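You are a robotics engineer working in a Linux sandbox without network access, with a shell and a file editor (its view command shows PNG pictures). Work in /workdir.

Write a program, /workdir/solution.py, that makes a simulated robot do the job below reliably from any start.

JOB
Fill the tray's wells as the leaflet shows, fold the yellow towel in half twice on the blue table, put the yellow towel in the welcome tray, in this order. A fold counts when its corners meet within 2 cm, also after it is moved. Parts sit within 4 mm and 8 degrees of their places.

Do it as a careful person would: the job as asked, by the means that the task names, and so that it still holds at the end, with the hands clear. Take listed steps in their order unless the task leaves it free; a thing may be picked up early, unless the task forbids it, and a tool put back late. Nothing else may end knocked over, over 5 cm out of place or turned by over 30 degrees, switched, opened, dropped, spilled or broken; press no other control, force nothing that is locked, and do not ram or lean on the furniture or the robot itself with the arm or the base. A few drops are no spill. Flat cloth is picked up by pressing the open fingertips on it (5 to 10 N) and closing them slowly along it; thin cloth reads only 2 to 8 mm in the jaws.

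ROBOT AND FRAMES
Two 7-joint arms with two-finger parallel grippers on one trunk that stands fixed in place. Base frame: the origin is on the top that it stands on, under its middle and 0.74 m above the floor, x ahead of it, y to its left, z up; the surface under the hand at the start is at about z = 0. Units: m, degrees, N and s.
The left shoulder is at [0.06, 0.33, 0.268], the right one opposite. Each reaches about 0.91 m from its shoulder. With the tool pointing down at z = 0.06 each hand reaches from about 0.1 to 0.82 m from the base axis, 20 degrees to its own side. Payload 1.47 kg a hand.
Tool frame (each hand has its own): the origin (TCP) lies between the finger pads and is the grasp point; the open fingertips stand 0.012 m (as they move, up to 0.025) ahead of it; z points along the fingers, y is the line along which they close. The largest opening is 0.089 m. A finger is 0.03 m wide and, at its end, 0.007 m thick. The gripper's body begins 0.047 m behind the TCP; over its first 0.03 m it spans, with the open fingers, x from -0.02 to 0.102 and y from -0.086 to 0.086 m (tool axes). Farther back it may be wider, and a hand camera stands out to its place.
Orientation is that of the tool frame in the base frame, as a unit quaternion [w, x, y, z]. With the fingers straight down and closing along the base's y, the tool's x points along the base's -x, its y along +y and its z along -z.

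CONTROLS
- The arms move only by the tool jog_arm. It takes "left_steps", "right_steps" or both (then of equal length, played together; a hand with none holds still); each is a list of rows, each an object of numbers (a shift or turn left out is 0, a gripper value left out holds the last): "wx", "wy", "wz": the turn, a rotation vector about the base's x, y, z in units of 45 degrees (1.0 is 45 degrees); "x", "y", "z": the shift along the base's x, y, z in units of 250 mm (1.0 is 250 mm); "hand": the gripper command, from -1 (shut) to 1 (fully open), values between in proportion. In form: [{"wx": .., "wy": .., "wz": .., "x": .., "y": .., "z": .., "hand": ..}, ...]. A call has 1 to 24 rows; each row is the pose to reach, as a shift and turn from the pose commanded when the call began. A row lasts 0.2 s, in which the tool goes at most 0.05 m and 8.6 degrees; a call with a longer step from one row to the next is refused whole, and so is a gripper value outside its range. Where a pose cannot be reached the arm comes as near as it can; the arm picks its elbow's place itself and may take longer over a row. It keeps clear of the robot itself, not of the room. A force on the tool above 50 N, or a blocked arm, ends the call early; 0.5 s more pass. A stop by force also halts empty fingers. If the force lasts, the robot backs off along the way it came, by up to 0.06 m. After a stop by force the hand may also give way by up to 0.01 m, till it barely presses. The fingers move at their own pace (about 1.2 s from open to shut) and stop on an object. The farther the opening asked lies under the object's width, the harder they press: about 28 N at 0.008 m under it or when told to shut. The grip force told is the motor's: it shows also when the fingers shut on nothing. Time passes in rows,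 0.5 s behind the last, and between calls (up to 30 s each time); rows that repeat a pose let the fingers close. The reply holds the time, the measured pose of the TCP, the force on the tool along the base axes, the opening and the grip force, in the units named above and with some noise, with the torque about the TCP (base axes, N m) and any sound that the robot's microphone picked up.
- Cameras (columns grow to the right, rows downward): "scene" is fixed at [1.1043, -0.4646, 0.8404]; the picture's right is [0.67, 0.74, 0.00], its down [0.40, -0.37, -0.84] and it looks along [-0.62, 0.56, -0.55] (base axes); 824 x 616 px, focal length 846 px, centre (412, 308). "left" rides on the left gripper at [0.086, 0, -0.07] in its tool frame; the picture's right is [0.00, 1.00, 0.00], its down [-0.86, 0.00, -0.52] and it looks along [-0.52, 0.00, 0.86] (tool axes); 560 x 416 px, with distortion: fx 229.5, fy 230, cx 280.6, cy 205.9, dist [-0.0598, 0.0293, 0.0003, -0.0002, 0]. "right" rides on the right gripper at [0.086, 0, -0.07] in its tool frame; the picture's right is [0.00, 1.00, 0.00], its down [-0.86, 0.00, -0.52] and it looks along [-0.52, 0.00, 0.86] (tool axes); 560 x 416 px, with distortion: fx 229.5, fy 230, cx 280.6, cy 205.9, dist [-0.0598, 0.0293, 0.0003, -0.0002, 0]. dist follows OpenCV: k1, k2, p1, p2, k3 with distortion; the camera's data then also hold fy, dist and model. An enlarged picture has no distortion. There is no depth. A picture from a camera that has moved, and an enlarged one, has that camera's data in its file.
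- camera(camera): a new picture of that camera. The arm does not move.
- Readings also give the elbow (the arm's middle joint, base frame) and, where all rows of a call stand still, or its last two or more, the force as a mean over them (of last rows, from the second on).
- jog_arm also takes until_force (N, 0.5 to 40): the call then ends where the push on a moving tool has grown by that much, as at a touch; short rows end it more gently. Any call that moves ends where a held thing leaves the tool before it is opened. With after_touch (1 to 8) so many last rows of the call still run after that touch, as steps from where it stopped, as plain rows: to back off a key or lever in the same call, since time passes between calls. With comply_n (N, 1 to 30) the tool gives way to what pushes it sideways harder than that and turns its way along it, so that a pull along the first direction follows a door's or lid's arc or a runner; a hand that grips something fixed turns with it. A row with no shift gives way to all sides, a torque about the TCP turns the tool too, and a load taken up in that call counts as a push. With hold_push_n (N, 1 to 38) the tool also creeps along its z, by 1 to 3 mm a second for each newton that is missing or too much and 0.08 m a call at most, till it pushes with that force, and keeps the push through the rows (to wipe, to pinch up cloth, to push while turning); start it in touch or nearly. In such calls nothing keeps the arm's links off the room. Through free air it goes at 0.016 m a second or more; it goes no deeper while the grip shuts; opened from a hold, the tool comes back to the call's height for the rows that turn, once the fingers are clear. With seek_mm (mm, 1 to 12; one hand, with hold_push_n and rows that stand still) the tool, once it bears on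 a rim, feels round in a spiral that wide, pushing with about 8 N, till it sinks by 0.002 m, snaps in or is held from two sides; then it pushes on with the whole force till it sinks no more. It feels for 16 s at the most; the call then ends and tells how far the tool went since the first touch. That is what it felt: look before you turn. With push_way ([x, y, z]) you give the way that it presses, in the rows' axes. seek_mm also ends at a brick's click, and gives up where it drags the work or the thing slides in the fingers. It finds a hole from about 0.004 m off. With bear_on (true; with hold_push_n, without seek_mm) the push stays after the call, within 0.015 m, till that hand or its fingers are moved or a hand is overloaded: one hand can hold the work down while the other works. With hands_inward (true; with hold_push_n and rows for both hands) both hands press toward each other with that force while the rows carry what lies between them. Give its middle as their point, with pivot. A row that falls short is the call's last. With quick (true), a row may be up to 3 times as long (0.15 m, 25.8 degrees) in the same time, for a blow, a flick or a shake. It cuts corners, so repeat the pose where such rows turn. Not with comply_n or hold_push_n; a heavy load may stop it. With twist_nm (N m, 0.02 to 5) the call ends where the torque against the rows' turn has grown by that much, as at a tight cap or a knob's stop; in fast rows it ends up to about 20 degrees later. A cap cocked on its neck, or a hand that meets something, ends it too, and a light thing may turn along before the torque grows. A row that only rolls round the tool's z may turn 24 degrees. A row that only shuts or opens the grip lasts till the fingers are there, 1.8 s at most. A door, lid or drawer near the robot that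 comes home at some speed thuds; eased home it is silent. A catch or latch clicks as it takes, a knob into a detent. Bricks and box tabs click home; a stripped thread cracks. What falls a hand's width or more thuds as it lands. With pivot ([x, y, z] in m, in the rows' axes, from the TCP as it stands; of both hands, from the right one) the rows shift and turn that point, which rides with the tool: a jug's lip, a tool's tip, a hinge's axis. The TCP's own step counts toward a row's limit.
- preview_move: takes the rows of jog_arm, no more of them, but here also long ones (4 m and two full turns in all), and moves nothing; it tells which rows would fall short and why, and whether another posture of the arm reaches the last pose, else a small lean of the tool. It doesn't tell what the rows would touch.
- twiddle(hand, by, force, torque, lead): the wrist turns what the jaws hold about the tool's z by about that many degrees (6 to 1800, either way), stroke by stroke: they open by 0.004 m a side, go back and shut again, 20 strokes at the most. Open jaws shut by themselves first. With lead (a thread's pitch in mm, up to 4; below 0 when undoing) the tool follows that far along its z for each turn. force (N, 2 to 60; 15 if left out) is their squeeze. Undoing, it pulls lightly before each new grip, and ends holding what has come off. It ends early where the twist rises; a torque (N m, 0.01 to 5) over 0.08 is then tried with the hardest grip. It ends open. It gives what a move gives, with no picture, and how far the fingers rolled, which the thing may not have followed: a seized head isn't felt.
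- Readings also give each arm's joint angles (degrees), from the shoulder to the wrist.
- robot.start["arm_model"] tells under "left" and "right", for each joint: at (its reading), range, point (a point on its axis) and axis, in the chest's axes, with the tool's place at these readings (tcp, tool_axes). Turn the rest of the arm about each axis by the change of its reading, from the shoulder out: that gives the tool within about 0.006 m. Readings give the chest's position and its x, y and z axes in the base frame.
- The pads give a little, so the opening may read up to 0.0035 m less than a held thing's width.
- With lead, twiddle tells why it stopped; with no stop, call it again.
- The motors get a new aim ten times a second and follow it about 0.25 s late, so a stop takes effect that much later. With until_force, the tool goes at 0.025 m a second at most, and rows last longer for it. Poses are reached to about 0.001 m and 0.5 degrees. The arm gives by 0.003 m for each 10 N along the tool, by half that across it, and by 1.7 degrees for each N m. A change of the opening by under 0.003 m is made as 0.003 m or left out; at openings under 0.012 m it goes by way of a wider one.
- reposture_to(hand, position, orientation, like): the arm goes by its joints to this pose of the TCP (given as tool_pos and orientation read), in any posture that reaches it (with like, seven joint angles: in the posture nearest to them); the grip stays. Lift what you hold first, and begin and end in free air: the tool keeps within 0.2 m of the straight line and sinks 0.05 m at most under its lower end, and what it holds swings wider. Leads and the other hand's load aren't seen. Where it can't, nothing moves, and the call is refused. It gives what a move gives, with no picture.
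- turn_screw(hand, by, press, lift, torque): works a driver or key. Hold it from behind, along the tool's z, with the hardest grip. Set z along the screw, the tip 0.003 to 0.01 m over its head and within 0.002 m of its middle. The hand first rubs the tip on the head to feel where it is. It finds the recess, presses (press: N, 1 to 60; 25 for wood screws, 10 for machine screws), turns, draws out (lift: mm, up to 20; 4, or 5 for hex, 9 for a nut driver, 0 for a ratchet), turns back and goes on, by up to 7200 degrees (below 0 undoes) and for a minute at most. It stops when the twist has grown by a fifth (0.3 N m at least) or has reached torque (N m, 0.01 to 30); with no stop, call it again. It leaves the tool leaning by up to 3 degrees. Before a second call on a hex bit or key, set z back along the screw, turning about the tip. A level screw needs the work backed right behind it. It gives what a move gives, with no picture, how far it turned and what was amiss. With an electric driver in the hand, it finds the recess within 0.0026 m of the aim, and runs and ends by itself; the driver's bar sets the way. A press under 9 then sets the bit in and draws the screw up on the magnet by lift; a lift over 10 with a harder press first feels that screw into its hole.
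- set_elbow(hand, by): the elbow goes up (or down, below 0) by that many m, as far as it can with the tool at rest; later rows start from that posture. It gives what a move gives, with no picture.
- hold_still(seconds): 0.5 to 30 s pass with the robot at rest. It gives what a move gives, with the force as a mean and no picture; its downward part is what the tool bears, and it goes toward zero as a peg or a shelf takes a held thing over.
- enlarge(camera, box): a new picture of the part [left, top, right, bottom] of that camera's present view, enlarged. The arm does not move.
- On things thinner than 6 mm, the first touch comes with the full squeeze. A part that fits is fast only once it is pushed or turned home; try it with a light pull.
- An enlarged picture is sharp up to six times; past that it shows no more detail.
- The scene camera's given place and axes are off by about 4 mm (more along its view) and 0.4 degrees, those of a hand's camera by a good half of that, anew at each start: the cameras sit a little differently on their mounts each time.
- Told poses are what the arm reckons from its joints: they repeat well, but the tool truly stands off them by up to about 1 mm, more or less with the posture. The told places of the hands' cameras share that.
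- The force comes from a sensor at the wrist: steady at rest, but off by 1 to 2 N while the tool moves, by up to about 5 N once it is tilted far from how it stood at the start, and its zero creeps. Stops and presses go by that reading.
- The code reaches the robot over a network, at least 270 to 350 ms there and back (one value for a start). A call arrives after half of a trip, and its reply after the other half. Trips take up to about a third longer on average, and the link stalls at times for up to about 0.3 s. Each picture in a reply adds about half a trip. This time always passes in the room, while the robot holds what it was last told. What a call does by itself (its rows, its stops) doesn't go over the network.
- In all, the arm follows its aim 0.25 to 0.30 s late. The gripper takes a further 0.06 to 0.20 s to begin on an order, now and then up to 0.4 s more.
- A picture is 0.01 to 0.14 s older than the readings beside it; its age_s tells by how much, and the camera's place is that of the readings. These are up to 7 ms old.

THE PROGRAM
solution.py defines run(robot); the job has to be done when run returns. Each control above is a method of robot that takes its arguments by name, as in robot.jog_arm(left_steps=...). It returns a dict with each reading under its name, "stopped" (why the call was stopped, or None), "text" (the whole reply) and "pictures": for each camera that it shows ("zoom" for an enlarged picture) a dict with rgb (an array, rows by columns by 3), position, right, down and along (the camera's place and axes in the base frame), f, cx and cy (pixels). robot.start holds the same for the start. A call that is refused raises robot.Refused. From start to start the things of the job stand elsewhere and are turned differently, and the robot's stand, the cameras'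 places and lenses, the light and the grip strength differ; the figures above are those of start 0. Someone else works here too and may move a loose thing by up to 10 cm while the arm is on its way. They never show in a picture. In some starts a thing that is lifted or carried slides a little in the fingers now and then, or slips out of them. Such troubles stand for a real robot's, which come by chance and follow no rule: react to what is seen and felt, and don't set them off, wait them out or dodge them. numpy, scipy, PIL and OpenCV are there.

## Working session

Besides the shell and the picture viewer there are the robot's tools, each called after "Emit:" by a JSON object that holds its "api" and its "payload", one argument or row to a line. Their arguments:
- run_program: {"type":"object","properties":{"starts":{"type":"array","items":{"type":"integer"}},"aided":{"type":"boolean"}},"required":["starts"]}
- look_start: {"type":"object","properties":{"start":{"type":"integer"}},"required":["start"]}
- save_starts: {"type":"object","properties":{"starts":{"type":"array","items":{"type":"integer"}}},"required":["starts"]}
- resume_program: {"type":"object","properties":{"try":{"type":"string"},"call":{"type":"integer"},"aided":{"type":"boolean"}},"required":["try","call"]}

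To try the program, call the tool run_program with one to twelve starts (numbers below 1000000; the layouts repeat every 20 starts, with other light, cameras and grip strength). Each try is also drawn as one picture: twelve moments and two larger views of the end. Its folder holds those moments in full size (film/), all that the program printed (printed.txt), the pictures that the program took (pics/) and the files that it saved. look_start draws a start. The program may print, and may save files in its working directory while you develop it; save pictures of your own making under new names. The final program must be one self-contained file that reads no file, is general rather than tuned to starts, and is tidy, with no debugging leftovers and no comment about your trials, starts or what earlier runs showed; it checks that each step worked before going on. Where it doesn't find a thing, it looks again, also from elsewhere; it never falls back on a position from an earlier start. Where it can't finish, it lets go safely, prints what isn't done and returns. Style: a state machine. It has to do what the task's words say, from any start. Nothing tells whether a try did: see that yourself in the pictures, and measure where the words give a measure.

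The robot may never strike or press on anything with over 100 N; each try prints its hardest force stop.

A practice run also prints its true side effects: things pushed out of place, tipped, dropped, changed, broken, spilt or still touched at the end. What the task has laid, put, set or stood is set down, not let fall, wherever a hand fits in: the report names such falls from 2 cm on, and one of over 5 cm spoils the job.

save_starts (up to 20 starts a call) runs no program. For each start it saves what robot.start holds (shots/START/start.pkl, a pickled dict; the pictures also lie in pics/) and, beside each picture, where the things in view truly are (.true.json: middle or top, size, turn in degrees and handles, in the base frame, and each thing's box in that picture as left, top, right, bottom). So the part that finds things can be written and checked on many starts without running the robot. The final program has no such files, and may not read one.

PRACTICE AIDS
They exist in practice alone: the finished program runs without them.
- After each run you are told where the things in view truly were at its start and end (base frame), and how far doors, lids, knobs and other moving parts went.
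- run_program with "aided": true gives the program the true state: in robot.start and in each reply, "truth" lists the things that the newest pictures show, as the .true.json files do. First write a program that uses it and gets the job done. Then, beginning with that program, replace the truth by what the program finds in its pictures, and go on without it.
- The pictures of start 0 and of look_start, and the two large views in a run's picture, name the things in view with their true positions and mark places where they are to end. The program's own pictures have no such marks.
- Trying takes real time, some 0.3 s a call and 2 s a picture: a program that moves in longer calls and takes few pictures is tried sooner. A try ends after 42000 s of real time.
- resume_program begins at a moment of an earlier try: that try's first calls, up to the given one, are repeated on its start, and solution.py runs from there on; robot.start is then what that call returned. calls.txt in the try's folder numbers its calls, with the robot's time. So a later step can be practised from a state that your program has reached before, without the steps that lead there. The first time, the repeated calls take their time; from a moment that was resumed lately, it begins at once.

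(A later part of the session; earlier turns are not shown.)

```bash
cd /workdir/dev; cat p6_parts.py
```

```text
from p5_outline import *
#<
# ----------------------------------------------------------------------------
# What is known of the table
# ----------------------------------------------------------------------------

PARKED = {"left": Pose(np.array([0.43, 0.58, 0.32]), downward(0.0)),
          "right": Pose(np.array([0.33, -0.62, 0.32]), downward(-45.0))}
SURE = 0.42                  # the merit from which a part counts as found


class State(enum.Enum):
    SURVEY = "survey"
    CHOOSE = "choose_part"
    SEARCH = "search_part"
    TAKE = "take_part"
    SEAT = "seat_part"
    SET_DOWN = "set_part_down"
    CHECK_WELLS = "check_wells"
    VIEW_TOWEL = "view_towel"
    SPREAD = "spread_towel"
    DRAW_OUT = "draw_towel_out"
    FIRST_FOLD = "make_first_fold"
    CHECK_STRIP = "check_strip"
    SECOND_FOLD = "make_second_fold"
    CHECK_PACKET = "check_packet"
    STOW = "stow_packet"
    CHECK_STOWED = "check_stowed"
    RECOVER = "recover"
    DONE = "done"


class GiveUp(Exception):
    """The job cannot be finished."""


def lookout(y, x=0.43, z=0.32, yaw=0.0, pitch=-15.0):
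    return Pose(np.array([x, y, z]), downward(yaw, pitch))


def spots_around(middle, size, cell):
    return Grid(middle, size, cell).points(0.0).reshape(-1, 3)


def levelled(pose):
    return standing(at(pose.p, 0.0), heading(pose.R[:, 0]))


def apart(a, b):
    return float(np.linalg.norm(a.p[:2] - b.p[:2]))


def aligned(part, pose, old):
    """The pose, turned about the part's own axis to the look-alike that is nearest to an old pose."""
    turns = pose.R @ turn(np.outer(np.arange(0.0, 360.0, 1.0 if part.is_round else part.step), UP))
    return Pose(pose.p, turns[np.einsum("kij,ij->k", turns, old.R).argmax()])


class Scene:
    """The hands' cameras, and where they last showed the tray, the parts and the heaped towel."""

    def __init__(self, body, start):
        self.body = body
        self.mounts, self.table_colours = {}, {}
        for hand in HANDS:
            view = View(start["pictures"][hand])
            tool = Pose(np.array(start[hand + "_tool_pos"]), orientation_of(start[hand + "_orientation"]))
            shift, support = find_mount(view, tool, start[hand + "_opening"])
            self.mounts[hand] = np.concatenate([shift * (support > 0.6), np.zeros(3)])
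            self.table_colours[hand] = view.table_colour
        self.tray = None
        self.places = {}         # the poses of the loose parts
        self.seated = []         # the parts in their wells
        self.heap = np.zeros((0, 4))

    def look(self, hand):
        picture = self.body.call("camera", camera=hand)["pictures"][hand]
        return View(picture, self.mounts[hand], self.table_colours[hand])

    def park(self, hand):
        if np.linalg.norm(self.body.pose(hand).p - PARKED[hand].p) > 0.02:
            self.body.travel({hand: [PARKED[hand]]})

    def look_from(self, hand, pose):
        """A picture from this pose, with the other arm out of the way; None if the arm cannot get there."""
        try:
            self.park(OTHER[hand])
            self.body.travel({hand: [pose]})
        except OutOfReach:
            return None
        return self.look(hand)

    def empty(self):
        return [part for part in PARTS if part not in self.seated]

    def in_wells(self):
        return [(part, seat(part, self.tray)) for part in self.seated]

    def pillars(self, but, heap=True):
        """Upright cylinders that cover the other parts and the towel."""
        things = [(part, pose) for part, pose in [*self.places.items(), *self.in_wells()] if part is not but]
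        clear = np.full(len(self.heap), heap)
        for pose in self.places.values():
            clear &= np.linalg.norm(self.heap[:, :2] - pose.p[:2], axis=1) > 0.04
        return np.vstack([[[*SHOULDER["left"], 0.05, 0.3]], self.heap[clear], *(part.pillars(pose) for part, pose in things)])

    def find_near(self, part, views, pose, reach):
        """The part's pose within this reach of where it was, or None."""
        spots = spots_around(placed(pose, part.middle), (2 * reach,) * 2, 0.004 if reach < 0.03 else 0.008)
        found, merit = find_part(part, views, spots, fallen=not is_upright(pose))
        return aligned(part, found, pose) if merit > SURE else None

    def find_again(self, part, views):
        pose = self.places[part]
        return self.find_near(part, views, pose, 0.012) or self.find_near(part, views, pose, 0.125)

    def neighbours_moved(self, view, spot, but):
        """Looks anew at the loose parts round a spot. True if one of them is not where it was."""
        moved = False
        for part, pose in list(self.places.items()):
            if part is not but and apart(pose, spot) < 0.19 and is_upright(pose):
                found = self.find_again(part, [view])
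                if found and apart(found, pose) > 0.012 and part_merit(part, [view], found) > 1.4 * SURE:
                    self.places[part], moved = found, True
        return moved

    def see_tray(self, view, held=()):
        """Finds the tray in this picture. True if it is there."""
        in_the_way = [*held, *self.in_wells()]
        tray = find_tray(view, self.empty(), in_the_way, self.tray)
        if tray is None and self.tray is not None and self.empty():
            tray = find_tray(view, self.empty(), in_the_way)
        if tray is not None:
            self.tray = levelled(tray)
        return tray is not None

    def seek_tray(self, held=lambda: ()):
        """Looks for the tray from several places. True if it is found."""
        for pose in (PARKED["left"], lookout(0.45, 0.4), lookout(0.72, 0.38, yaw=30.0), lookout(0.6, 0.3, pitch=0.0),
                     lookout(0.58, 0.5, 0.42)):
            view = self.look_from("left", pose)
            if view and self.see_tray(view, held()):
                return True
        return False

    def views_of_wells(self):
        """Pictures from over the row of wells, taken one by one as they are asked for."""
        row = placed(self.tray, [WELL_ROW, 0.0, 0.0])
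        square = heading(self.tray.R[:, 0])
        yaws = sorted((square, square + 180.0), key=lambda yaw: abs(wrap(yaw - azimuth("left", row))))
        for yaw in [yaws[0], yaws[0] + 50.0, yaws[1], yaws[0] - 50.0]:
            view = self.look_from("left", lookout(row[1], row[0], 0.23, yaw, 0.0))
            if view:
                yield view

    def looks_seated(self, part, view):
        pose = seat(part, self.tray)
        edges = stands_in_well(part, view, self.tray)
        colours = colour_scores(part, [view], placed(pose, [part.middle]), pose.R[None])[0]
        return edges > 0.82 or (edges > 0.6 and colours > 0.3)


# ----------------------------------------------------------------------------
# States: filling the wells
# ----------------------------------------------------------------------------

PART_SPOTS = spots_around((0.24, 0.0), (0.54, 0.92), 0.008)
TABLE_SPOTS = spots_around((0.18, 0.25), (0.66, 1.44), 0.008)
SEARCH_PLACES = [("left", lookout(0.1)), ("right", lookout(-0.15)), ("left", lookout(0.36)), ("left", PARKED["left"]),
                 ("left", lookout(0.72, 0.38, yaw=30.0)), ("right", lookout(-0.36)),
                 ("left", lookout(0.08, 0.28, yaw=-30.0, pitch=-25.0)), ("right", lookout(-0.08, 0.28, yaw=30.0, pitch=-25.0))]


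class PartStates:
    """The states that put the parts into their wells."""

    def __init__(self, body, scene):
        self.body, self.scene = body, scene
        self.carry = None        # the planned carry
        self.holding = False
        self.least_hang = 0.0    # how far the held part's foot was under the TCP when it was taken
        self.felt_home = set()   # the parts that were felt to sink into their wells
        self.wanted = None       # the part to search for
        self.lost_at = {}        # where each part was last seen or held
        self.second_views = {}   # an earlier picture of each fallen part
        self.failed = []         # (hand, tool pose) of holds that did not work
        self.tries = Counter()

    def survey(self):
        body, scene = self.body, self.scene
        body.travel({"left": [PARKED["left"]], "right": [lookout(-0.12)]}, FULL_OPENING)
        over_tray, views = scene.look("left"), [scene.look("right")]
        body.travel({"left": [lookout(0.22)], "right": [PARKED["right"]]})
        views.append(scene.look("left"))
        scene.heap = Outline(views).pillars()
        for part in scene.empty():
            pose, merit = find_part(part, views, PART_SPOTS)
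            if merit > SURE:
                scene.places[part] = pose
        if not (scene.see_tray(over_tray) or scene.seek_tray()):
            raise GiveUp("the tray was not found")
        return State.CHOOSE

    def shunned(self, hand, tool):
        return any(hand == other and np.linalg.norm(tool.p - pose.p) < 0.02 and np.linalg.norm(turn_between(tool.R, pose.R)) < 25
                   for other, pose in self.failed)

    def plan(self, part, aside=False):
        scene = self.scene
        for heap in (True, False):
            carry = plan_carry(self.body, part, scene.places[part], scene.tray, scene.pillars(part, heap), self.shunned, aside)
            if carry:
                return carry
        return None

    def choose_part(self):
        """Plans the next carry: the leaflet's next part, or a neighbour that is in its way."""
        scene = self.scene
        if not scene.empty():
            return State.CHECK_WELLS
        part = scene.empty()[0]
        self.tries[part] += 1
        if self.tries[part] > 16:
            raise GiveUp(f"the {part.name} could not be put into its well")
        unseen = [other for other in scene.empty() if other not in scene.places and not self.tries[other, "search"]]
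        if part not in scene.places or unseen:
            self.wanted = unseen[0] if unseen else part
            return State.SEARCH
        self.carry = self.plan(part)
        for other in sorted(scene.places, key=lambda other: apart(scene.places[other], scene.places[part]))[1:3]:
            if self.carry is None and apart(scene.places[other], scene.places[part]) < 0.14:
                self.carry = self.plan(other, aside=True)
        if self.carry is None:
            self.failed = self.failed[len(self.failed) // 2 + 1:]
            return self.lose(part)
        return State.TAKE

    def lose(self, part):
        """Forgets where the part is."""
        if part in self.scene.places:
            self.lost_at[part] = self.scene.places.pop(part)
        self.second_views.pop(part, None)
        return State.CHOOSE

    def search_part(self):
        """Looks for a part, standing or fallen, from more and more places."""
        part, scene = self.wanted, self.scene
        self.tries[part, "search"] += 1
        near = self.lost_at.get(part, lookout(0.0))
        places = sorted(SEARCH_PLACES, key=lambda place: apart(place[1], near))
        if part in self.lost_at:
            hand = "left" if near.p[1] > 0.0 else "right"
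            places.insert(0, (hand, Pose(at(near.p, 0.28), downward(azimuth(hand, near.p), -5.0))))
        doubtful = []
        for hand, pose in places:
            view = scene.look_from(hand, pose)
            if view is None:
                continue
            found, merit = find_part(part, [view], TABLE_SPOTS[np.linalg.norm(TABLE_SPOTS - at(pose.p, 0.0), axis=1) < 0.5], True)
            if merit > 1.4 * SURE and self.confirm(part, found, view):
                return State.CHOOSE
            if 0.5 * SURE < merit <= 1.4 * SURE:
                doubtful.append((merit, found, view))
        for _, found, view in sorted(doubtful, key=lambda entry: -entry[0])[:3]:
            if self.confirm(part, found, view):
                return State.CHOOSE
        if part in self.felt_home:
            scene.seated.append(part)
        elif self.tries[part, "search"] > 1 and part is scene.empty()[0]:
            raise GiveUp(f"the {part.name} was not found")
        return State.CHOOSE

    def confirm(self, part, pose, first_view):
        """Takes a closer look at what may be the part. True if it is."""
        scene, middle = self.scene, placed(pose, part.middle)
        hand = "left" if middle[1] > 0.0 else "right"
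        outward = azimuth(hand, middle)
        for yaw, ahead in ((outward + 40.0, 0.04), (outward - 40.0, 0.04), (outward, 0.13)):
            view = scene.look_from(hand, Pose(at(middle[:2] + ahead * direction(yaw), 0.2), downward(yaw, -10.0)))
            if view:
                found, merit = find_part(part, [first_view, view], spots_around(middle, (0.1, 0.1), 0.006), True)
                if merit > SURE:
                    if is_upright(found) and apart(found, seat(part, scene.tray)) < 0.008 and found.p[2] < 0.016:
                        scene.seated.append(part)
                    else:
                        scene.places[part], self.second_views[part] = found, view
                        self.felt_home.discard(part)
                return merit > SURE
        return False

    def take_part(self):
        body, scene = self.body, self.scene
        part, hand, hold, width = self.carry[:4]
        planned = scene.places[part]
        scene.park(OTHER[hand])
        self.failed.append((hand, compose(planned, hold)))
        body.travel({hand: pick_path(compose(planned, hold))}, open_for(width))
        view = scene.look(hand)
        pose = scene.find_again(part, [view] if is_upright(planned) else [view, self.second_views.get(part, view)])
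        if pose is None:
            self.failed.pop()
            return self.lose(part)
        scene.places[part] = pose
        tool = compose(pose, hold)
        crowded = scene.neighbours_moved(view, pose, part) and hand_room(tool, open_for(width), scene.pillars(part)) < 0.002
        if crowded or apart(pose, planned) > 0.015 or np.linalg.norm(turn_between(pose.R, planned.R)) > 20:
            self.failed.pop()
            return State.CHOOSE

        tool = raised(tool, max(0.0, 0.002 - tip_height(tool)))
        body.move({hand: raised(tool, CLEAR_HEIGHT - 0.015 - tip_height(tool))})
        if body.move({hand: tool}, until_force=6) and body.pose(hand).p[2] > tool.p[2] + 0.005:
            raise Setback(f"the fingers met something over the {part.name}")
        body.grip([hand], width - 0.006)
        if not -0.0047 < body.opening(hand) - width < 0.004:
            raise Setback(f"the jaws did not close on the {part.name}")
        self.holding = True
        self.failed.pop()
        self.carry = self.carry._replace(hold=compose(inverse(pose), body.pose(hand)))
        self.least_hang = self.carry.hold.p[2]
        self.lose(part)
        body.jog({hand: line(tool, raised(tool, 0.03), 0.0075) + line(raised(tool, 0.03), over(tool, 0.0), 0.025)})
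        self.check_grip()
        return State.SEAT if self.carry.into_well else State.SET_DOWN

    def still_holds(self):
        return self.holding and self.body.opening(self.carry.hand) > self.carry.width - 0.0052

    def check_grip(self):
        if not self.still_holds():
            raise Setback(f"the {self.carry.part.name} is no longer in the jaws")

    def held_pose(self):
        return compose(self.body.pose(self.carry.hand), inverse(self.carry.hold))

    def see_hold(self, felt=False):
        """A new picture from the carrying hand; it tells how the part now sits in the jaws."""
        part, hand = self.carry[:2]
        self.check_grip()
        view, tool = self.scene.look(hand), self.body.pose(hand)
        pose = part_in_hand(part, view, tool, self.carry.hold, felt)
        if pose is not None:
            self.carry = self.carry._replace(hold=compose(inverse(pose), tool))
        return view

    def highest_foot(self):
        """How high the held part's foot can be at most, since it can only have slid down."""
        return self.body.pose(self.carry.hand).p[2] - self.least_hang

    def lower_part(self, goal, above):
        """Lowers the held part from this height over a pose till it touches."""
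        hand, tool = self.carry.hand, compose(goal, self.carry.hold)
        self.body.move({hand: raised(tool, above)}, step=0.02)
        self.body.move({hand: raised(tool, -0.012)}, until_force=3)
        self.check_grip()

    def let_go(self, spare):
        body, hand = self.body, self.carry.hand
        body.grip([hand], min(self.carry.width + spare, FULL_OPENING))
        self.holding = False
        tool = body.pose(hand)
        body.move({hand: over(tool, tip_height(tool))}, step=0.025)

    def come_over_well(self):
        """Takes the held part over its well, wherever the tray now is. False if that cannot be done."""
        body, scene = self.body, self.scene
        part, hand, _, width = self.carry[:4]
        planned_for = scene.tray
        for _ in range(4):
            if apart(scene.tray, planned_for) > 0.015:
                goals = well_goals(part, scene.tray, self.carry.hold, width, scene.pillars(part))
                goal = next((goal for goal in goals if body.can_do(hand, set_path(compose(goal, self.carry.hold)))), None)
                if goal is None:
                    return False
                self.carry, planned_for = self.carry._replace(goal=goal), scene.tray
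            body.travel({hand: set_path(compose(self.carry.goal, self.carry.hold))})
            view = self.see_hold()
            if not (scene.see_tray(view, [(part, self.held_pose())]) or scene.seek_tray(lambda: [(part, self.held_pose())])):
                return False
            if apart(scene.tray, planned_for) <= 0.015 and apart(self.held_pose(), self.carry.goal) < 0.04:
                self.carry = self.carry._replace(goal=compose(scene.tray, compose(inverse(planned_for), self.carry.goal)))
                return True
        return False

    def aim_at_well(self, spin, felt):
        """Where the held part has to go, from one picture of both it and its well; None if the well is not seen there."""
        scene, part = self.scene, self.carry.part
        view = self.see_hold(felt)
        in_the_way = [(part, self.held_pose()), *scene.in_wells()]
        tray, support = tray_by_wells(view, scene.tray, scene.empty()[:2], in_the_way, 0.003)
        if support < 0.45:
            return None
        scene.tray = levelled(tray)
        return compose(tray, spin)

    def seat_part(self):
        body, scene = self.body, self.scene
        part, hand = self.carry[:2]
        depth = WELL_TOP - TRAY_FLOOR
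        if not self.come_over_well():
            return State.SET_DOWN
        goal, spin = self.carry.goal, compose(inverse(scene.tray), self.carry.goal)
        if hand_room(compose(goal, self.carry.hold), self.carry.width + 0.012, scene.pillars(part)) < -0.002:
            return State.SET_DOWN
        body.move({hand: raised(compose(goal, self.carry.hold), depth + 0.015)}, step=0.025)
        on_rim = False
        for attempt in range(4):
            aim = self.aim_at_well(spin, felt=on_rim)
            if aim is None and self.tries[part, "well"] < 2:
                self.tries[part, "well"] += 1
                body.move({hand: over(body.pose(hand), self.held_pose().p[2])})
                return State.SEAT
            goal = aim or goal
            self.lower_part(goal, depth + 0.012)
            foot = self.held_pose().p[2]
            on_rim = -0.005 < self.highest_foot() - WELL_TOP < 0.02
            if on_rim:
                felt = raised(self.held_pose(), WELL_TOP - foot)
                self.carry = self.carry._replace(hold=compose(inverse(felt), body.pose(hand)))
                if attempt > 0:
                    body.call("jog_arm", **{hand + "_steps": [{"z": 0.0}] * 3}, hold_push_n=8, seek_mm=4, push_way=[0, 0, -1])
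            elif TRAY_FLOOR + 0.004 < foot < WELL_TOP:
                body.move({hand: body.shifted(hand, (TRAY_FLOOR - foot - 0.004) * UP)}, until_force=7)
            foot = self.held_pose().p[2]
            if self.highest_foot() < WELL_TOP - 0.006 and foot < TRAY_FLOOR + 0.012:
                self.check_grip()
                self.let_go(0.012)
                self.felt_home.add(part)
                scene.seated.append(part)
                if not scene.looks_seated(part, scene.look(hand)):
                    self.verify([part])
                return State.CHOOSE
            body.move({hand: body.shifted(hand, (WELL_TOP + 0.015 - foot) * UP)}, step=0.02)
        body.move({hand: over(body.pose(hand), self.held_pose().p[2])})
        return State.SET_DOWN

    def verify(self, parts):
        """Looks at the wells from both sides. A part that does not show in its well is searched for, once."""
        scene = self.scene
        for view in itertools.islice(scene.views_of_wells(), 2):
            parts = [part for part in parts if not scene.looks_seated(part, view)]
            if not parts:
                return
        for part in parts:
            self.tries[part, "doubt"] += 1
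            if self.tries[part, "doubt"] <= 2:
                scene.seated.remove(part)
                self.lost_at[part] = seat(part, scene.tray)

    def set_part_down(self):
        """Stands the held part on a free place of the table."""
        body, scene = self.body, self.scene
        part, hand = self.carry[:2]
        goal = None if self.carry.into_well else self.carry.goal
        for _ in range(3):
            if goal is None:
                goals = table_goals(self.carry.hold, hand, scene.pillars(part))
                goal = next((goal for goal in goals if body.can_do(hand, set_path(compose(goal, self.carry.hold)))), None)
                if goal is None:
                    raise Setback(f"there is no place to stand the {part.name}")
            body.travel({hand: set_path(compose(goal, self.carry.hold))})
            moved = scene.neighbours_moved(self.see_hold(), goal, part)
            if not moved or pillar_gaps(goal.p, scene.pillars(part)) > 0.06:
                break
            goal = None
        else:
            raise Setback(f"the place for the {part.name} is not free")
        self.lower_part(goal, 0.025)
        if self.held_pose().p[2] > 0.02:
            raise Setback(f"the {part.name} met something over the table")
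        scene.places[part] = levelled(self.held_pose())
        self.let_go(SPARE_OPENING)
        return State.CHOOSE

    def check_wells(self):
        if not self.scene.seek_tray():
            raise GiveUp("the tray was not found again")
        self.verify(PARTS)
        return State.CHOOSE if self.scene.empty() else State.VIEW_TOWEL

    def recover(self):
        """After a setback: a part that is still held is stood on the table; else the hand lets go and rises."""
        body = self.body
        body.call("hold_still", seconds=0.5)
        if self.carry is None:
            return State.CHOOSE if self.scene.tray else State.SURVEY
        part, hand = self.carry[:2]
        if self.still_holds():
            self.tries[part, "stuck"] += 1
            if self.tries[part, "stuck"] <= 3:
                body.move({hand: over(body.pose(hand), min(self.held_pose().p[2], CLEAR_HEIGHT))})
                self.carry = self.carry._replace(into_well=True)
                return State.SET_DOWN
            body.move({hand: body.shifted(hand, -self.held_pose().p[2] * UP)}, until_force=3)
        if self.holding:
            self.lost_at[part] = self.held_pose()
        if self.holding or tip_height(body.pose(hand)) < CLEAR_HEIGHT - 0.02:
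            body.grip([hand], open_for(self.carry.width))
            self.holding = False
            body.move({hand: over(body.pose(hand), min(tip_height(body.pose(hand)), CLEAR_HEIGHT - 0.02))})
            self.lose(part)
        return State.CHOOSE
```

```bash
cd /workdir/dev; cat p5_outline.py
```

```text
from p4_plan import *
#<
# ----------------------------------------------------------------------------
# The towel's outline
# ----------------------------------------------------------------------------

TOWEL_LENGTH, TOWEL_WIDTH = 0.495, 0.3     # roughly; the folds go by what is measured
WHOLE_TABLE = Grid((0.3, 0.22), (0.56, 1.42), 0.0015)
SPACING = 0.002                            # between the points of an outline

# index: its place in the outline; sides: the two edges' directions away from it; quality: 1 for a crisp right angle
Corner = namedtuple("Corner", "p index sides quality")


def left_of(v):
    return np.stack([-v[..., 1], v[..., 0]], -1)


def fit_line(points):
    """A point of the best line through the points, its direction (first to last) and how far they stray."""
    middle = points.mean(0)
    _, spread, axes = np.linalg.svd(points - middle, full_matrices=False)
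    return middle, axes[0] * np.sign(axes[0] @ (points[-1] - points[0]) + 1e-12), spread[1] / np.sqrt(len(points))


def cloth_in(view):
    """For each pixel of a hand's camera, whether it shows the towel, and whether the gripper is in the way."""
    yellow = view.colour("yellow")
    stripe = view.colour("stripe") * cv2.dilate(yellow, disc(22))
    gripper = cv2.morphologyEx((view.colour("black") > 0.5).astype(np.uint8), cv2.MORPH_OPEN, disc(2))
    gripper = cv2.dilate(gripper, disc(5))
    gripper[-45:] = 1
    return yellow, stripe, gripper.astype(np.float32)


class Outline:
    """The towel as it lies on a level plane: its mask, its outline (anticlockwise) and the corners in that."""

    def __init__(self, views, grid=WHOLE_TABLE, level=0.004):
        self.grid = grid
        spots = grid.points(level)
        cloth, known = np.ones(grid.shape), np.zeros(grid.shape, bool)
        for view in views:
            yellow, stripe, gripper = (view.sample(image, spots) for image in cloth_in(view))
            seen = view.sees(spots) & (gripper < 0.5)
            cloth = np.where(seen, np.minimum(cloth, np.maximum(yellow, stripe * (spots[..., 0] < TABLE_FRONT - 0.005))), cloth)
            known |= seen
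        mask = ((cloth > 0.5) & known).astype(np.uint8)
        mask = cv2.morphologyEx(cv2.morphologyEx(mask, cv2.MORPH_CLOSE, disc(2)), cv2.MORPH_OPEN, np.ones((3, 3), np.uint8))
        self.mask = ndimage.binary_fill_holes(largest_blob(mask))
        self.area = self.mask.sum() * grid.cell ** 2
        self.points, self.corners = np.zeros((0, 2)), []
        if self.area > 0.002:
            self.trace(ndimage.binary_erosion(known, iterations=3))

    def trace(self, known):
        contour = max(cv2.findContours(self.mask.astype(np.uint8), cv2.RETR_EXTERNAL, cv2.CHAIN_APPROX_NONE)[0], key=len)
        ring = self.grid.to_xy(ndimage.gaussian_filter1d(contour[::-1, 0].astype(float), 1.0, axis=0, mode="wrap"))
        way = np.concatenate([[0.0], np.cumsum(np.linalg.norm(np.diff(ring, axis=0, append=ring[:1]), axis=1))])
        marks = np.arange(0.0, way[-1], SPACING)
        self.points = np.stack([np.interp(marks, way, np.append(column, column[0])) for column in ring.T], 1)
        self.real = self.grid.read(known, self.points) > 0.5
        ahead, behind = np.roll(self.points, -9, 0) - self.points, self.points - np.roll(self.points, 9, 0)
        self.bends = np.degrees(np.arctan2((left_of(behind) * ahead).sum(1), (behind * ahead).sum(1)))
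        peaks = (self.bends > 40) & (self.bends == ndimage.maximum_filter1d(self.bends, 19, mode="wrap"))
        for index in np.flatnonzero(peaks):
            if self.real.take(range(index - 10, index + 11), mode="wrap").all():
                self.corners.append(self.corner_at(index))

    def corner_at(self, index):
        lines = []
        for sign in (-1, 1):
            some = (index + sign * np.arange(3, 19)) % len(self.points)
            lines.append(fit_line(self.points[some[self.real[some]]]))
        (a, u, stray_a), (b, v, stray_b) = lines
        tip = self.points[index]
        if abs(left_of(u) @ v) < 0.3:
            return Corner(tip, index, (u, v), 0.0)
        crossing = a + u * (left_of(v) @ (b - a)) / (left_of(v) @ u)
        blunt = np.linalg.norm(crossing - tip)
        quality = (band(np.degrees(np.arccos(u @ v)), 76.0, 104.0, 22.0) * ramp(blunt, 0.012, 0.005)
                   * ramp(max(stray_a, stray_b), 0.0025, 0.001))
        return Corner(crossing if blunt < 0.008 else tip, index, (u, v), float(quality))

    @property
    def middle(self):
        return self.grid.to_xy(np.mean(np.nonzero(self.mask), 1)[::-1])

    def between(self, first, second):
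        """The indices of the outline from one corner on to another."""
        return (first.index + np.arange((second.index - first.index) % len(self.points) + 1)) % len(self.points)

    def is_hem(self, first, second):
        """Whether the outline runs smoothly and nearly straight from one corner on to the other."""
        run = self.between(first, second)
        chord = np.linalg.norm(second.p - first.p)
        return len(run) > 40 and len(run) * SPACING < 1.08 * chord and np.abs(self.bends[run[12:-12]]).max() < 25

    def corner_near(self, xy, reach):
        near = [corner for corner in self.corners if np.linalg.norm(corner.p - xy) < reach]
        return min(near, key=lambda corner: np.linalg.norm(corner.p - xy) - 0.02 * corner.quality, default=None)

    def edge_toward(self, xy, way):
        """Where a fingertip that comes in against this direction toward the place first meets the outline."""
        offsets = self.points[self.real] - xy
        offsets = offsets[(np.abs(offsets @ left_of(way)) < 0.016) & (np.abs(offsets @ way) < 0.03)]
        return xy + (offsets @ way).max() * way if len(offsets) else xy

    def covers(self, xy):
        return self.grid.read(self.mask, xy) > 0.5

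    def pillars(self):
        """Upright cylinders that cover the towel as a heap."""
        depth = ndimage.distance_transform_edt(self.mask)[::12, ::12] * self.grid.cell
        xy = self.grid.points(0.0)[::12, ::12][depth > 0.015]
        tops = np.minimum(0.012 + depth[depth > 0.015], 0.065)
        return np.column_stack([xy[:, :2], np.full(len(xy), 0.012), tops])

    def pinch_spot(self, tip, along, opening):
        """The place nearest to a tip where both fingertips, closing along this direction, stand on cloth."""
        across = left_of(along)
        feet = np.array([side * (opening / 2 + out) * along + width * across
                         for side in (-1, 1) for out in (0.0, 0.0095) for width in (-0.018, 0.0, 0.018)])
        spots = Grid(tip, (0.16, 0.16), 0.002, heading(along)).points(0.0)[..., :2].reshape(-1, 2)
        costs = np.linalg.norm(spots - tip, axis=1) + 0.012 * (~self.covers(spots[:, None] + feet)).sum(1)
        return spots[costs.argmin()]


def around(xy, size=0.24):
    return Grid(xy, (size, size), 0.001)


def hanging_pairs(outline):
    """Pairs of corners (left, right) by which the towel should hang out well, the best first.

    Each comes with whether the two are the ends of a long hem.
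    """
    options = []
    for left, right in itertools.permutations(outline.corners, 2):
        chord = left.p - right.p
        span, along = np.linalg.norm(chord), unit(chord)
        if span < 0.24 or along[1] < 0.5:
            continue
        forward = -left_of(along)
        behind = (outline.points @ forward).max() - left.p @ forward
        lined_up = ramp(-left.sides[0] @ along, 0.85, 0.97) + ramp(right.sides[1] @ along, 0.85, 0.97)
        long_hem = (abs(span - TOWEL_LENGTH) < 0.06 and outline.is_hem(right, left)
                    and min(left.quality, right.quality) > 0.25)
        merit = (3.0 * long_hem - 6.0 * abs(span - TOWEL_LENGTH) + 0.5 * (left.quality + right.quality)
                 + 0.3 * lined_up - 3.0 * behind + 0.5 * along[1])
        options.append((merit, left, right, long_hem))
    return [option[1:] for option in sorted(options, key=lambda option: -option[0])]


class Rectangle(namedtuple("Rectangle", "middle along length width fill")):
    """The box round an outline, and the share of it that is cloth."""

    def corner(self, lengthwise, sideways):
        return self.middle + self.length / 2 * lengthwise + self.width / 2 * sideways

    def measures(self, length, width):
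        return -0.02 < self.length - length < 0.035 and -0.015 < self.width - width < 0.032 and self.fill > 0.85


def rectangle_of(outline):
    if not len(outline.points):
        return Rectangle(np.zeros(2), direction(90.0), 0.0, 0.0, 0.0)
    (x, y), (a, b), angle = cv2.minAreaRect(outline.points.astype(np.float32) * 1000)
    along = direction(wrap(angle + 90.0 * (b > a) - 90.0, 180.0) + 90.0)
    return Rectangle(np.array([x, y]) / 1000, along, max(a, b) / 1000, min(a, b) / 1000, outline.area * 1e6 / (a * b))
```

```bash
cd /workdir/dev; cat p7_towel.py
```

```text
from p6_parts import *
TUNE = dict(stagger=0.011, landing=0.026)
#<
# ----------------------------------------------------------------------------
# Taking hold of cloth
# ----------------------------------------------------------------------------

HOLDS_CLOTH = 0.0015         # the least opening that cloth leaves in the jaws
ONE_LAYER = 0.0082           # the most that a single layer leaves

# The inner fingertip stays on the anchor while the outer one comes `inward` and rolls the cloth up against it.
# R: the tool's orientation; opening, closed: before and after; step: how much higher the inner fingertip stands
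Pinch = namedtuple("Pinch", "anchor inward R opening closed step")


def pinch_pose(pinch, opening, height):
    """The tool's pose with the inner fingertip at this height over the anchor."""
    lean = np.degrees(np.arctan2(pinch.step, max(opening, 0.03)))
    R = turn(lean * np.cross(at(pinch.inward, 0.0), UP)) @ pinch.R
    inner = np.sign(R[:2, 1] @ pinch.inward)
    return Pose(at(pinch.anchor, height) - R @ [0.0, inner * opening / 2, tip_reach(opening)], R)


def pinch_path(pinch, then=()):
    hover = pinch_pose(pinch, pinch.opening, 0.08)
    return [hover] + polyline([hover, pinch_pose(pinch, pinch.opening, 0.005), pinch_pose(pinch, pinch.closed, 0.005), *then])


def forward_of(along):
    """The direction square to this one that points away from the robot."""
    return left_of(along) * -np.sign(along[1])


def corner_pinch(outline, tip, inward, pitch, opening=0.045):
    spot = outline.pinch_spot(tip, inward, opening)
    return Pinch(spot + opening / 2 * inward, inward, downward(heading(forward_of(inward)), pitch), opening, 0.005, 0.0)


class ClothHands:
    """Pinching cloth up from the table and laying it down again."""

    def __init__(self, body):
        self.body = body

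    def holding(self):
        return [hand for hand in HANDS if HOLDS_CLOTH <= self.body.opening(hand) < 0.028]

    def check(self, hands):
        for hand in hands:
            if hand not in self.holding():
                raise Setback(f"the {hand} hand has lost the towel")

    def touch(self, pinches, force):
        for hand in pinches:
            here = self.body.pose(hand)
            self.body.move({hand: Pose(at(here.p, 0.008), here.R)}, step=0.005, until_force=force)

    def stroke(self, pinches, shares, depth=0.0, **options):
        """Takes the jaws through these shares of their stroke, with the inner fingertips at rest."""
        steps = {}
        for hand, pinch in pinches.items():
            openings = pinch.closed + np.array(shares) * (pinch.opening - pinch.closed)
            rows = self.body.rows(hand, [pinch_pose(pinch, opening, -depth) for opening in openings],
                                  here=pinch_pose(pinch, openings[0], 0.0))
            if "hold_push_n" in options:
                openings = np.array(shares) * pinch.opening
                rows = [{**row, "z": 0.7 * row["z"]} for row in rows]
            steps[hand + "_steps"] = [{**row, "hand": self.body.grip_value(opening)} for row, opening in zip(rows, openings)]
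        stopped = self.body.call("jog_arm", **steps, **options)["stopped"]
        if stopped:
            raise Setback(stopped.split(";")[0])

    def take(self, pinches, free_down_to=0.035):
        """Presses the open fingertips on the cloth and closes them along it."""
        self.body.move({hand: pinch_pose(pinch, pinch.opening, free_down_to) for hand, pinch in pinches.items()})
        self.touch(pinches, 5)
        rows = 1 + round(max(pinch.opening for pinch in pinches.values()) / 0.012)
        self.stroke(pinches, [1.0, *np.linspace(1.0, 0.0, rows), 0.0, 0.0], hold_push_n=8)

    def unroll(self, pinches):
        """Presses the fingertips on the cloth and opens them along it, which draws a pleat flat."""
        self.touch(pinches, 3)
        self.stroke(pinches, np.linspace(0.0, 1.0, 7), depth=0.0015)

    def smooth(self, pinches):
        self.body.move({hand: pinch_pose(pinch, pinch.closed, 0.04) for hand, pinch in pinches.items()},
                       max(pinch.closed for pinch in pinches.values()))
        self.unroll(pinches)

    def follow(self, stations):
        """Carries the cloth through these poses, both hands in step if there are two."""
        self.body.jog({hand: [station[hand] for station in stations] for hand in stations[0]}, step=0.04)
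        self.check(stations[0])

    def rise(self, hands, shift):
        self.body.move({hand: self.body.shifted(hand, shift) for hand in hands})


# ----------------------------------------------------------------------------
# States: the towel
# ----------------------------------------------------------------------------

# (x, z, pitch) of both hands: from hanging in front of the table, back over its edge and down
HANGING = (0.53, 0.34, 0.0)
HALF_LAID = [(0.53, 0.28, 0.0), (0.45, 0.23, 0.0), (0.36, 0.17, -6.0), (0.29, 0.13, -10.0)]
LAID = [(0.27, 0.12, -14.0), (0.215, 0.045, -20.0)]
SCOOP = 0.069                # how far from the packet's open end the inner fingertip stands
CARRY_HEIGHT = 0.37          # the packet hangs clear of the parts from here


def over_corner(corner, ahead):
    return Pose(at(corner - 0.015 * ahead, 0.11), downward(heading(ahead)))


class TowelStates:
    """The states that spread the towel, fold it twice and put it into the tray."""

    def __init__(self, body, scene):
        self.body, self.scene = body, scene
        self.cloth = ClothHands(body)
        self.outline = None
        self.choice = None       # the corners to take and the hands' pitches there
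        self.areas = []          # how much of the table the towel covered after each spreading
        self.ends = None         # the front corners (left, right) of the folded towel
        self.packet = None       # the twice folded towel
        self.tries = Counter()

    @property
    def centre(self):
        """The y about which the towel is worked, clear of the tray."""
        corners = placed(self.scene.tray, [at(TRAY_HALF * signs, 0.0) for signs in itertools.product((-1, 1), repeat=2)])
        return float(np.clip(corners[:, 1].min() - 0.36, -0.06, 0.0))

    def abreast(self, half_span, x, z, pitch):
        return {hand: lookout(self.centre + SIDE[hand] * half_span, x, z, pitch=pitch) for hand in HANDS}

    def go_both(self, plans, opening):
        self.body.side_by_side = True
        self.body.travel(plans, opening)

    def overview(self):
        self.go_both({hand: [pose] for hand, pose in self.abreast(0.17, 0.45, 0.33, -15.0).items()}, 0.045)
        self.outline = Outline([self.scene.look(hand) for hand in HANDS])
        return self.outline

    def close_up(self, hand, spot, level=0.004):
        return Outline([self.scene.look(hand)], around(spot), level)

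    def view_towel(self):
        """Decides from the towel's outline how to go on with it."""
        self.tries["view"] += 1
        if self.tries["view"] > 30:
            raise GiveUp("the towel could not be folded")
        outline = self.overview()
        if outline.area < 0.008:
            view = self.scene.look_from("left", PARKED["left"])
            self.outline = outline = Outline([view] if view else [])
            if outline.area < 0.008:
                raise GiveUp("the towel is not on the table")
        self.areas.append(outline.area)
        stuck = len(self.areas) > 3 and max(self.areas[-3:]) < max(self.areas[:-3]) + 0.005
        if stuck and len(self.areas) > 6:
            self.areas = []
            return State.DRAW_OUT
        options = []
        for left, right, long_hem in hanging_pairs(outline)[:6]:
            along = unit(left.p - right.p)
            pitches = {hand: self.pitch_for(hand, tip.p, -SIDE[hand] * along) for hand, tip in zip(HANDS, (left, right))}
            if None not in pitches.values():
                options.append(({"left": left.p, "right": right.p}, pitches, long_hem))
                if len(options) > stuck or long_hem:
                    break
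        if not options:
            return State.DRAW_OUT
        *self.choice, long_hem = options[-1]
        return State.FIRST_FOLD if long_hem else State.SPREAD

    def pitch_for(self, hand, tip, inward):
        for pitch in (0.0, -15.0, 15.0):
            pinch = corner_pinch(self.outline, tip, inward, pitch)
            if self.body.can_do(hand, pinch_path(pinch, [pinch_pose(pinch, 0.005, 0.1)])):
                return pitch
        return None

    def take_corners(self, tips, pitches, inwards, one_layer):
        """Pinches the towel at these tips. Returns the pinches, or None if it does not lie as it did."""
        body = self.body
        pinches = {hand: corner_pinch(self.outline, tips[hand], inwards[hand], pitches[hand]) for hand in tips}
        self.go_both({hand: pinch_path(pinch) for hand, pinch in pinches.items()}, 0.045)
        todo, openings = list(tips), dict.fromkeys(tips, 0.045)
        for _ in range(3):
            for hand in todo:
                near = self.close_up(hand, tips[hand])
                corner = near.corner_near(tips[hand], 0.03)
                if not near.real.any() or np.linalg.norm(near.points[near.real] - tips[hand], axis=1).min() > 0.02:
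                    return None
                pinches[hand] = corner_pinch(near, corner.p if corner else tips[hand], inwards[hand], pitches[hand], openings[hand])
            self.cloth.take({hand: pinches[hand] for hand in todo})
            doubled = [hand for hand in todo if one_layer and body.opening(hand) > ONE_LAYER and openings[hand] > 0.035]
            todo = [hand for hand in todo if hand not in self.cloth.holding() or hand in doubled]
            if not todo:
                return pinches
            for hand in todo:
                openings[hand] += -0.008 if hand in doubled else 0.007
                if hand in doubled:
                    self.cloth.unroll({hand: pinches[hand]})
                body.grip([hand], openings[hand])
            body.move({hand: pinch_path(pinches[hand])[0] for hand in todo})
        raise Setback("the towel's corner could not be pinched")

    def hang_out(self, one_layer):
        """Takes the chosen corners and hangs the towel out taut. Returns the pinches and half the hands' span."""
        body = self.body
        tips, pitches = self.choice
        along = unit(tips["left"] - tips["right"])
        pinches = self.take_corners(tips, pitches, {hand: -SIDE[hand] * along for hand in HANDS}, one_layer)
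        if pinches is None:
            raise Setback("the towel has been moved")
        half = max(0.1, apart(body.pose("left"), body.pose("right")) / 2 - 0.005)
        self.cloth.follow([{hand: body.shifted(hand, 0.07 * UP) for hand in HANDS},
                           self.abreast(half, 0.45, 0.3, 0.0), self.abreast(half, *HANGING)])
        body.move(self.abreast(0.3, *HANGING), until_force=2)
        half = apart(body.pose("left"), body.pose("right")) / 2 - 0.002
        self.cloth.check(HANDS)
        return pinches, half

    def lay_back(self, half, stations):
        self.cloth.follow([self.abreast(min(half, 0.23) if x < 0.3 else half, x, z, pitch) for x, z, pitch in stations])
        self.body.grip(HANDS, 0.05)
        self.cloth.rise(HANDS, [-0.01, 0.0, 0.08])
        return State.VIEW_TOWEL

    def spread_towel(self):
        _, half = self.hang_out(one_layer=False)
        return self.lay_back(half, HALF_LAID[:-1] + LAID)

    def draw_towel_out(self):
        """Lifts the towel by one tip, so that it falls open, and draws it out along the table."""
        outline = self.outline
        tips = [corner.p for corner in sorted(outline.corners, key=lambda corner: -corner.quality)]
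        tips += [outline.points[(outline.points @ way).argmax()] for way in direction(np.arange(0.0, 360.0, 45.0)).T]
        self.tries["draw"] += 1
        self.body.side_by_side = False
        for tip in np.roll(tips, 1 - self.tries["draw"], 0):
            hand = "left" if tip[1] > outline.middle[1] else "right"
            inward = unit(outline.middle - tip + [0.0, 1e-6])
            self.scene.park(OTHER[hand])
            pitch = self.pitch_for(hand, tip, inward)
            if pitch is not None:
                if self.take_corners({hand: tip}, {hand: pitch}, {hand: inward}, one_layer=True) is None:
                    break
                self.trail(hand)
                break
        return State.VIEW_TOWEL

    def trail(self, hand):
        """Lifts what one hand holds high over the table's middle and lays it down toward that hand's side."""
        here = self.body.pose(hand)
        stations = [(-0.14, 0.36), (-0.14, 0.46), (-0.08, 0.34), (0.06, 0.2), (0.25, 0.06)]
        path = [Pose(at(here.p, max(here.p[2], 0.2)), here.R)]
        path += [lookout(self.centre + SIDE[hand] * y, 0.36, z, pitch=0.0) for y, z in stations]
        self.cloth.follow([{hand: pose} for pose in path])
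        self.body.grip([hand], 0.05)
        self.cloth.rise([hand], 0.1 * UP)

    def make_first_fold(self):
        """Lays the hanging towel's lower half on the table and the held hem on the lower one."""
        pinches, half = self.hang_out(one_layer=True)
        self.cloth.follow([self.abreast(half, *station) for station in HALF_LAID + [(0.35, 0.115, 10.0)]])
        lower = {}
        for hand in HANDS:
            expected = np.array([0.45, self.centre + SIDE[hand] * TOWEL_LENGTH / 2])
            lower[hand] = self.close_up(hand, expected, 0.003).corner_near(expected, 0.07)
        if None in lower.values() or min(corner.quality for corner in lower.values()) < 0.2:
            return self.lay_back(half, LAID)
        chord = lower["left"].p - lower["right"].p
        along, middle = unit(chord), (lower["left"].p + lower["right"].p) / 2
        if abs(np.linalg.norm(chord) - TOWEL_LENGTH) > 0.03 or abs(along[0]) > 0.1:
            return self.lay_back(half, LAID)

        ahead = forward_of(along)
        R = downward(heading(ahead))
        middle = middle + TUNE["stagger"] * along
        self.cloth.follow([{hand: Pose(at(middle - back * ahead + SIDE[hand] * half * along, z), R) for hand in HANDS}
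                           for back, z in ((0.08, 0.1), (0.04, 0.07), (0.018, 0.042))])
        laid = {hand: Pinch(middle - 0.018 * ahead + SIDE[hand] * (half - 0.0025) * along, -SIDE[hand] * along, R, 0.055, 0.005, 0.0)
                for hand in HANDS}
        self.cloth.unroll(laid)
        self.cloth.rise(HANDS, 0.03 * UP)
        self.cloth.smooth({hand: pinch._replace(anchor=pinch.anchor + 0.008 * pinch.inward, opening=0.06, closed=0.025)
                           for hand, pinch in laid.items()})
        self.cloth.rise(HANDS, 0.08 * UP)
        self.areas = []
        return State.CHECK_STRIP

    def check_strip(self):
        """Measures the once folded towel and finds the front corners of its ends."""
        strip = rectangle_of(self.overview())
        print(f"strip: {strip.length:.3f} by {strip.width:.3f}, fill {strip.fill:.2f}")
        if not strip.measures(TOWEL_LENGTH, TOWEL_WIDTH / 2):
            return State.VIEW_TOWEL
        ahead = forward_of(strip.along)
        self.ends = {hand: strip.corner(SIDE[hand] * strip.along, ahead) for hand in HANDS}
        self.go_both({hand: [over_corner(end, ahead)] for hand, end in self.ends.items()}, 0.06)
        for hand in HANDS:
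            corner = self.close_up(hand, self.ends[hand], 0.006).corner_near(self.ends[hand], 0.03)
            if corner is None:
                return State.CHECK_STRIP
            self.ends[hand] = corner.p
        return State.SECOND_FOLD

    def make_second_fold(self):
        """Scoops one end of the strip up and turns it over on to the other end."""
        body = self.body
        body.side_by_side = False
        for hand in HANDS:
            pinch, path = self.second_fold_plan(hand)
            if body.can_do(hand, pinch_path(pinch, path)):
                break
        else:
            return State.VIEW_TOWEL
        self.scene.park(OTHER[hand])
        body.travel({hand: pinch_path(pinch, path)}, pinch.opening)
        start = self.ends[OTHER[hand]]
        if self.close_up(hand, start, 0.006).corner_near(start, 0.012) is None:
            return State.CHECK_STRIP
        self.cloth.take({hand: pinch})
        self.cloth.check([hand])
        self.cloth.follow([{hand: pose} for pose in path])
        body.grip([hand], 0.04)
        self.cloth.rise([hand], at(0.07 * pinch.inward, 0.04))
        self.packet = Rectangle(self.ends[hand] - TOWEL_LENGTH / 4 * pinch.inward - TOWEL_WIDTH / 4 * forward_of(pinch.inward),
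                                pinch.inward, TOWEL_LENGTH / 2, TOWEL_WIDTH / 2, 1.0)
        return State.CHECK_PACKET

    def second_fold_plan(self, hand):
        start, end = self.ends[OTHER[hand]], self.ends[hand]
        length, along = np.linalg.norm(end - start), unit(end - start)
        ahead = forward_of(along)
        start, R = start - 0.055 * ahead, downward(heading(ahead))
        stations = [(0.07, 0.08, 10), (0.13, 0.16, 25), (0.52 * length, 0.215, 40), (0.72 * length, 0.18, 48),
                    (length - TUNE["landing"] - 0.035, 0.11, 48), (length - TUNE["landing"], 0.045, 48)]
        path = [Pose(at(start + way * along, z), turn(lean * np.cross(UP, at(along, 0.0))) @ R) for way, z, lean in stations]
        return Pinch(start + 0.056 * along, along, R, 0.06, 0.011, 0.004), path

    def measure_packet(self, view, level):
        """Finds the twice folded towel near where it was, its axis toward the open end. True if it has its size."""
        found = rectangle_of(Outline([view], around(self.packet.middle, 0.5), level))
        print(f"packet: {found.length:.3f} by {found.width:.3f}, fill {found.fill:.2f}")
        self.packet = found._replace(along=found.along * np.sign(found.along @ self.packet.along))
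        return found.measures(TOWEL_LENGTH / 2, TOWEL_WIDTH / 2)

    def check_packet(self):
        middle = self.packet.middle
        view = self.scene.look_from("left", lookout(middle[1] + 0.03, middle[0] + 0.02, 0.22))
        if view is None or not self.measure_packet(view, 0.012):
            return State.VIEW_TOWEL
        ahead = forward_of(self.packet.along)
        self.scene.look_from("left", over_corner(self.packet.corner(self.packet.along, ahead), ahead))
        return State.STOW

    def laying(self, pinch):
        """How the held packet is laid into the tray: the pinch once it lies, and the way from over the tray; or None."""
        tray, length = self.scene.tray, self.packet.length
        bed, hang = placed(tray, [BED_MIDDLE, 0.0, 0.0])[:2], length - SCOOP
        options = []
        for way in (tray.R[:2, 1], -tray.R[:2, 1]):
            R = turn([0.0, 0.0, heading(way) - heading(-pinch.inward)]) @ pinch.R
            laid = pinch._replace(anchor=bed + (hang - length / 2) * way, inward=-way, R=R, opening=SCOOP)
            path = [pinch_pose(laid._replace(anchor=bed + along * way), laid.closed, height) for along, height in (
                (-0.115, CARRY_HEIGHT), (-0.115, hang + 0.02), (-0.075, hang - 0.02), (0.0, 0.6 * hang), (hang - length / 2, 0.035))]
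            if self.body.can_do("left", [path[0]] + polyline(path)):
                room = min(hand_room(tool, 0.03, self.scene.pillars(None, False)) for tool in path)
                options.append((room, laid, path))
        return max(options, key=lambda option: option[0])[1:] if options else None

    def scoop_plan(self):
        """How the left hand takes the packet's open end and lifts it, or None."""
        along = self.packet.along
        anchor = self.packet.middle + (self.packet.length / 2 - SCOOP) * along
        for facing in (forward_of(along), -forward_of(along)):
            pinch = Pinch(anchor, -along, downward(heading(facing)), SCOOP + 0.006, 0.02, 0.011)
            lift = [pinch_pose(pinch._replace(anchor=anchor - back * along), pinch.closed, z)
                    for back, z in ((0.03, 0.09), (0.12, 0.19), (0.17, 0.26), (0.17, CARRY_HEIGHT))]
            if self.body.can_do("left", pinch_path(pinch, lift)) and self.laying(pinch):
                return pinch, lift
        return None

    def stow_packet(self):
        """Scoops the packet's open end up, carries it hanging and lays it into the tray."""
        body, scene = self.body, self.scene
        plan = self.scoop_plan()
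        if plan is None:
            return State.VIEW_TOWEL
        pinch, lift = plan
        body.travel({"left": pinch_path(pinch, lift)}, pinch.opening)
        end = pinch.anchor - SCOOP * pinch.inward
        near = self.close_up("left", end, 0.012)
        corner = self.packet.corner(self.packet.along, pinch.R[:2, 0])
        if near.corner_near(corner, 0.022) is None:
            return State.CHECK_PACKET
        self.cloth.take({"left": pinch._replace(anchor=near.edge_toward(end, self.packet.along) + SCOOP * pinch.inward)})
        self.cloth.check(["left"])
        self.cloth.follow([{"left": pose} for pose in lift])
        for _ in range(4):
            planned_for, laying = scene.tray, self.laying(pinch)
            if laying is None:
                raise Setback("the left hand cannot lay the towel into the tray")
            laid, path = laying
            body.travel({"left": [path[0]] + polyline(path)})
            self.cloth.check(["left"])
            if scene.see_tray(scene.look("left")) and apart(scene.tray, planned_for) < 0.015:
                break
        else:
            raise Setback("the tray was not seen under the towel")
        laid, path = self.laying(pinch) or laying
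        self.cloth.follow([{"left": pose} for pose in path])
        self.cloth.unroll({"left": laid})
        self.cloth.rise(["left"], 0.11 * UP)
        scene.look("left")
        self.packet = self.packet._replace(middle=placed(scene.tray, [BED_MIDDLE, 0.0, 0.0])[:2], along=-laid.inward)
        return State.CHECK_STOWED

    def check_stowed(self):
        view = self.scene.look_from("left", PARKED["left"])
        self.measure_packet(view, 0.02)
        return State.DONE

    def recover(self):
        """After a setback: what is still held of the towel is laid on the table, and the hands rise."""
        body = self.body
        body.call("hold_still", seconds=0.5)
        high = [hand for hand in self.cloth.holding() if body.pose(hand).p[2] > 0.08]
        if len(high) == 2:
            return self.lay_back(apart(body.pose("left"), body.pose("right")) / 2 - 0.005, HALF_LAID[2:-1] + LAID)
        free = [hand for hand in HANDS if hand not in high]
        body.grip(free, 0.05)
        low = [hand for hand in free if body.pose(hand).p[2] < 0.12]
        if low:
            self.cloth.rise(low, 0.09 * UP)
        for hand in high:
            body.side_by_side = False
            self.scene.park(OTHER[hand])
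            self.trail(hand)
        return State.VIEW_TOWEL


# ----------------------------------------------------------------------------
# The state machine
# ----------------------------------------------------------------------------

class Job:
    def __init__(self, robot, start):
        self.body = Body(robot)
        self.scene = Scene(self.body, start)
        self.parts = PartStates(self.body, self.scene)
        self.towel = TowelStates(self.body, self.scene)
        self.stage = self.parts

    def step(self, state):
        if state is not State.RECOVER:
            self.stage = self.parts if hasattr(self.parts, state.value) else self.towel
        try:
            return getattr(self.stage, state.value)()
        except Setback as setback:
            print(f"{state.name}: {setback}")
            return State.RECOVER
```

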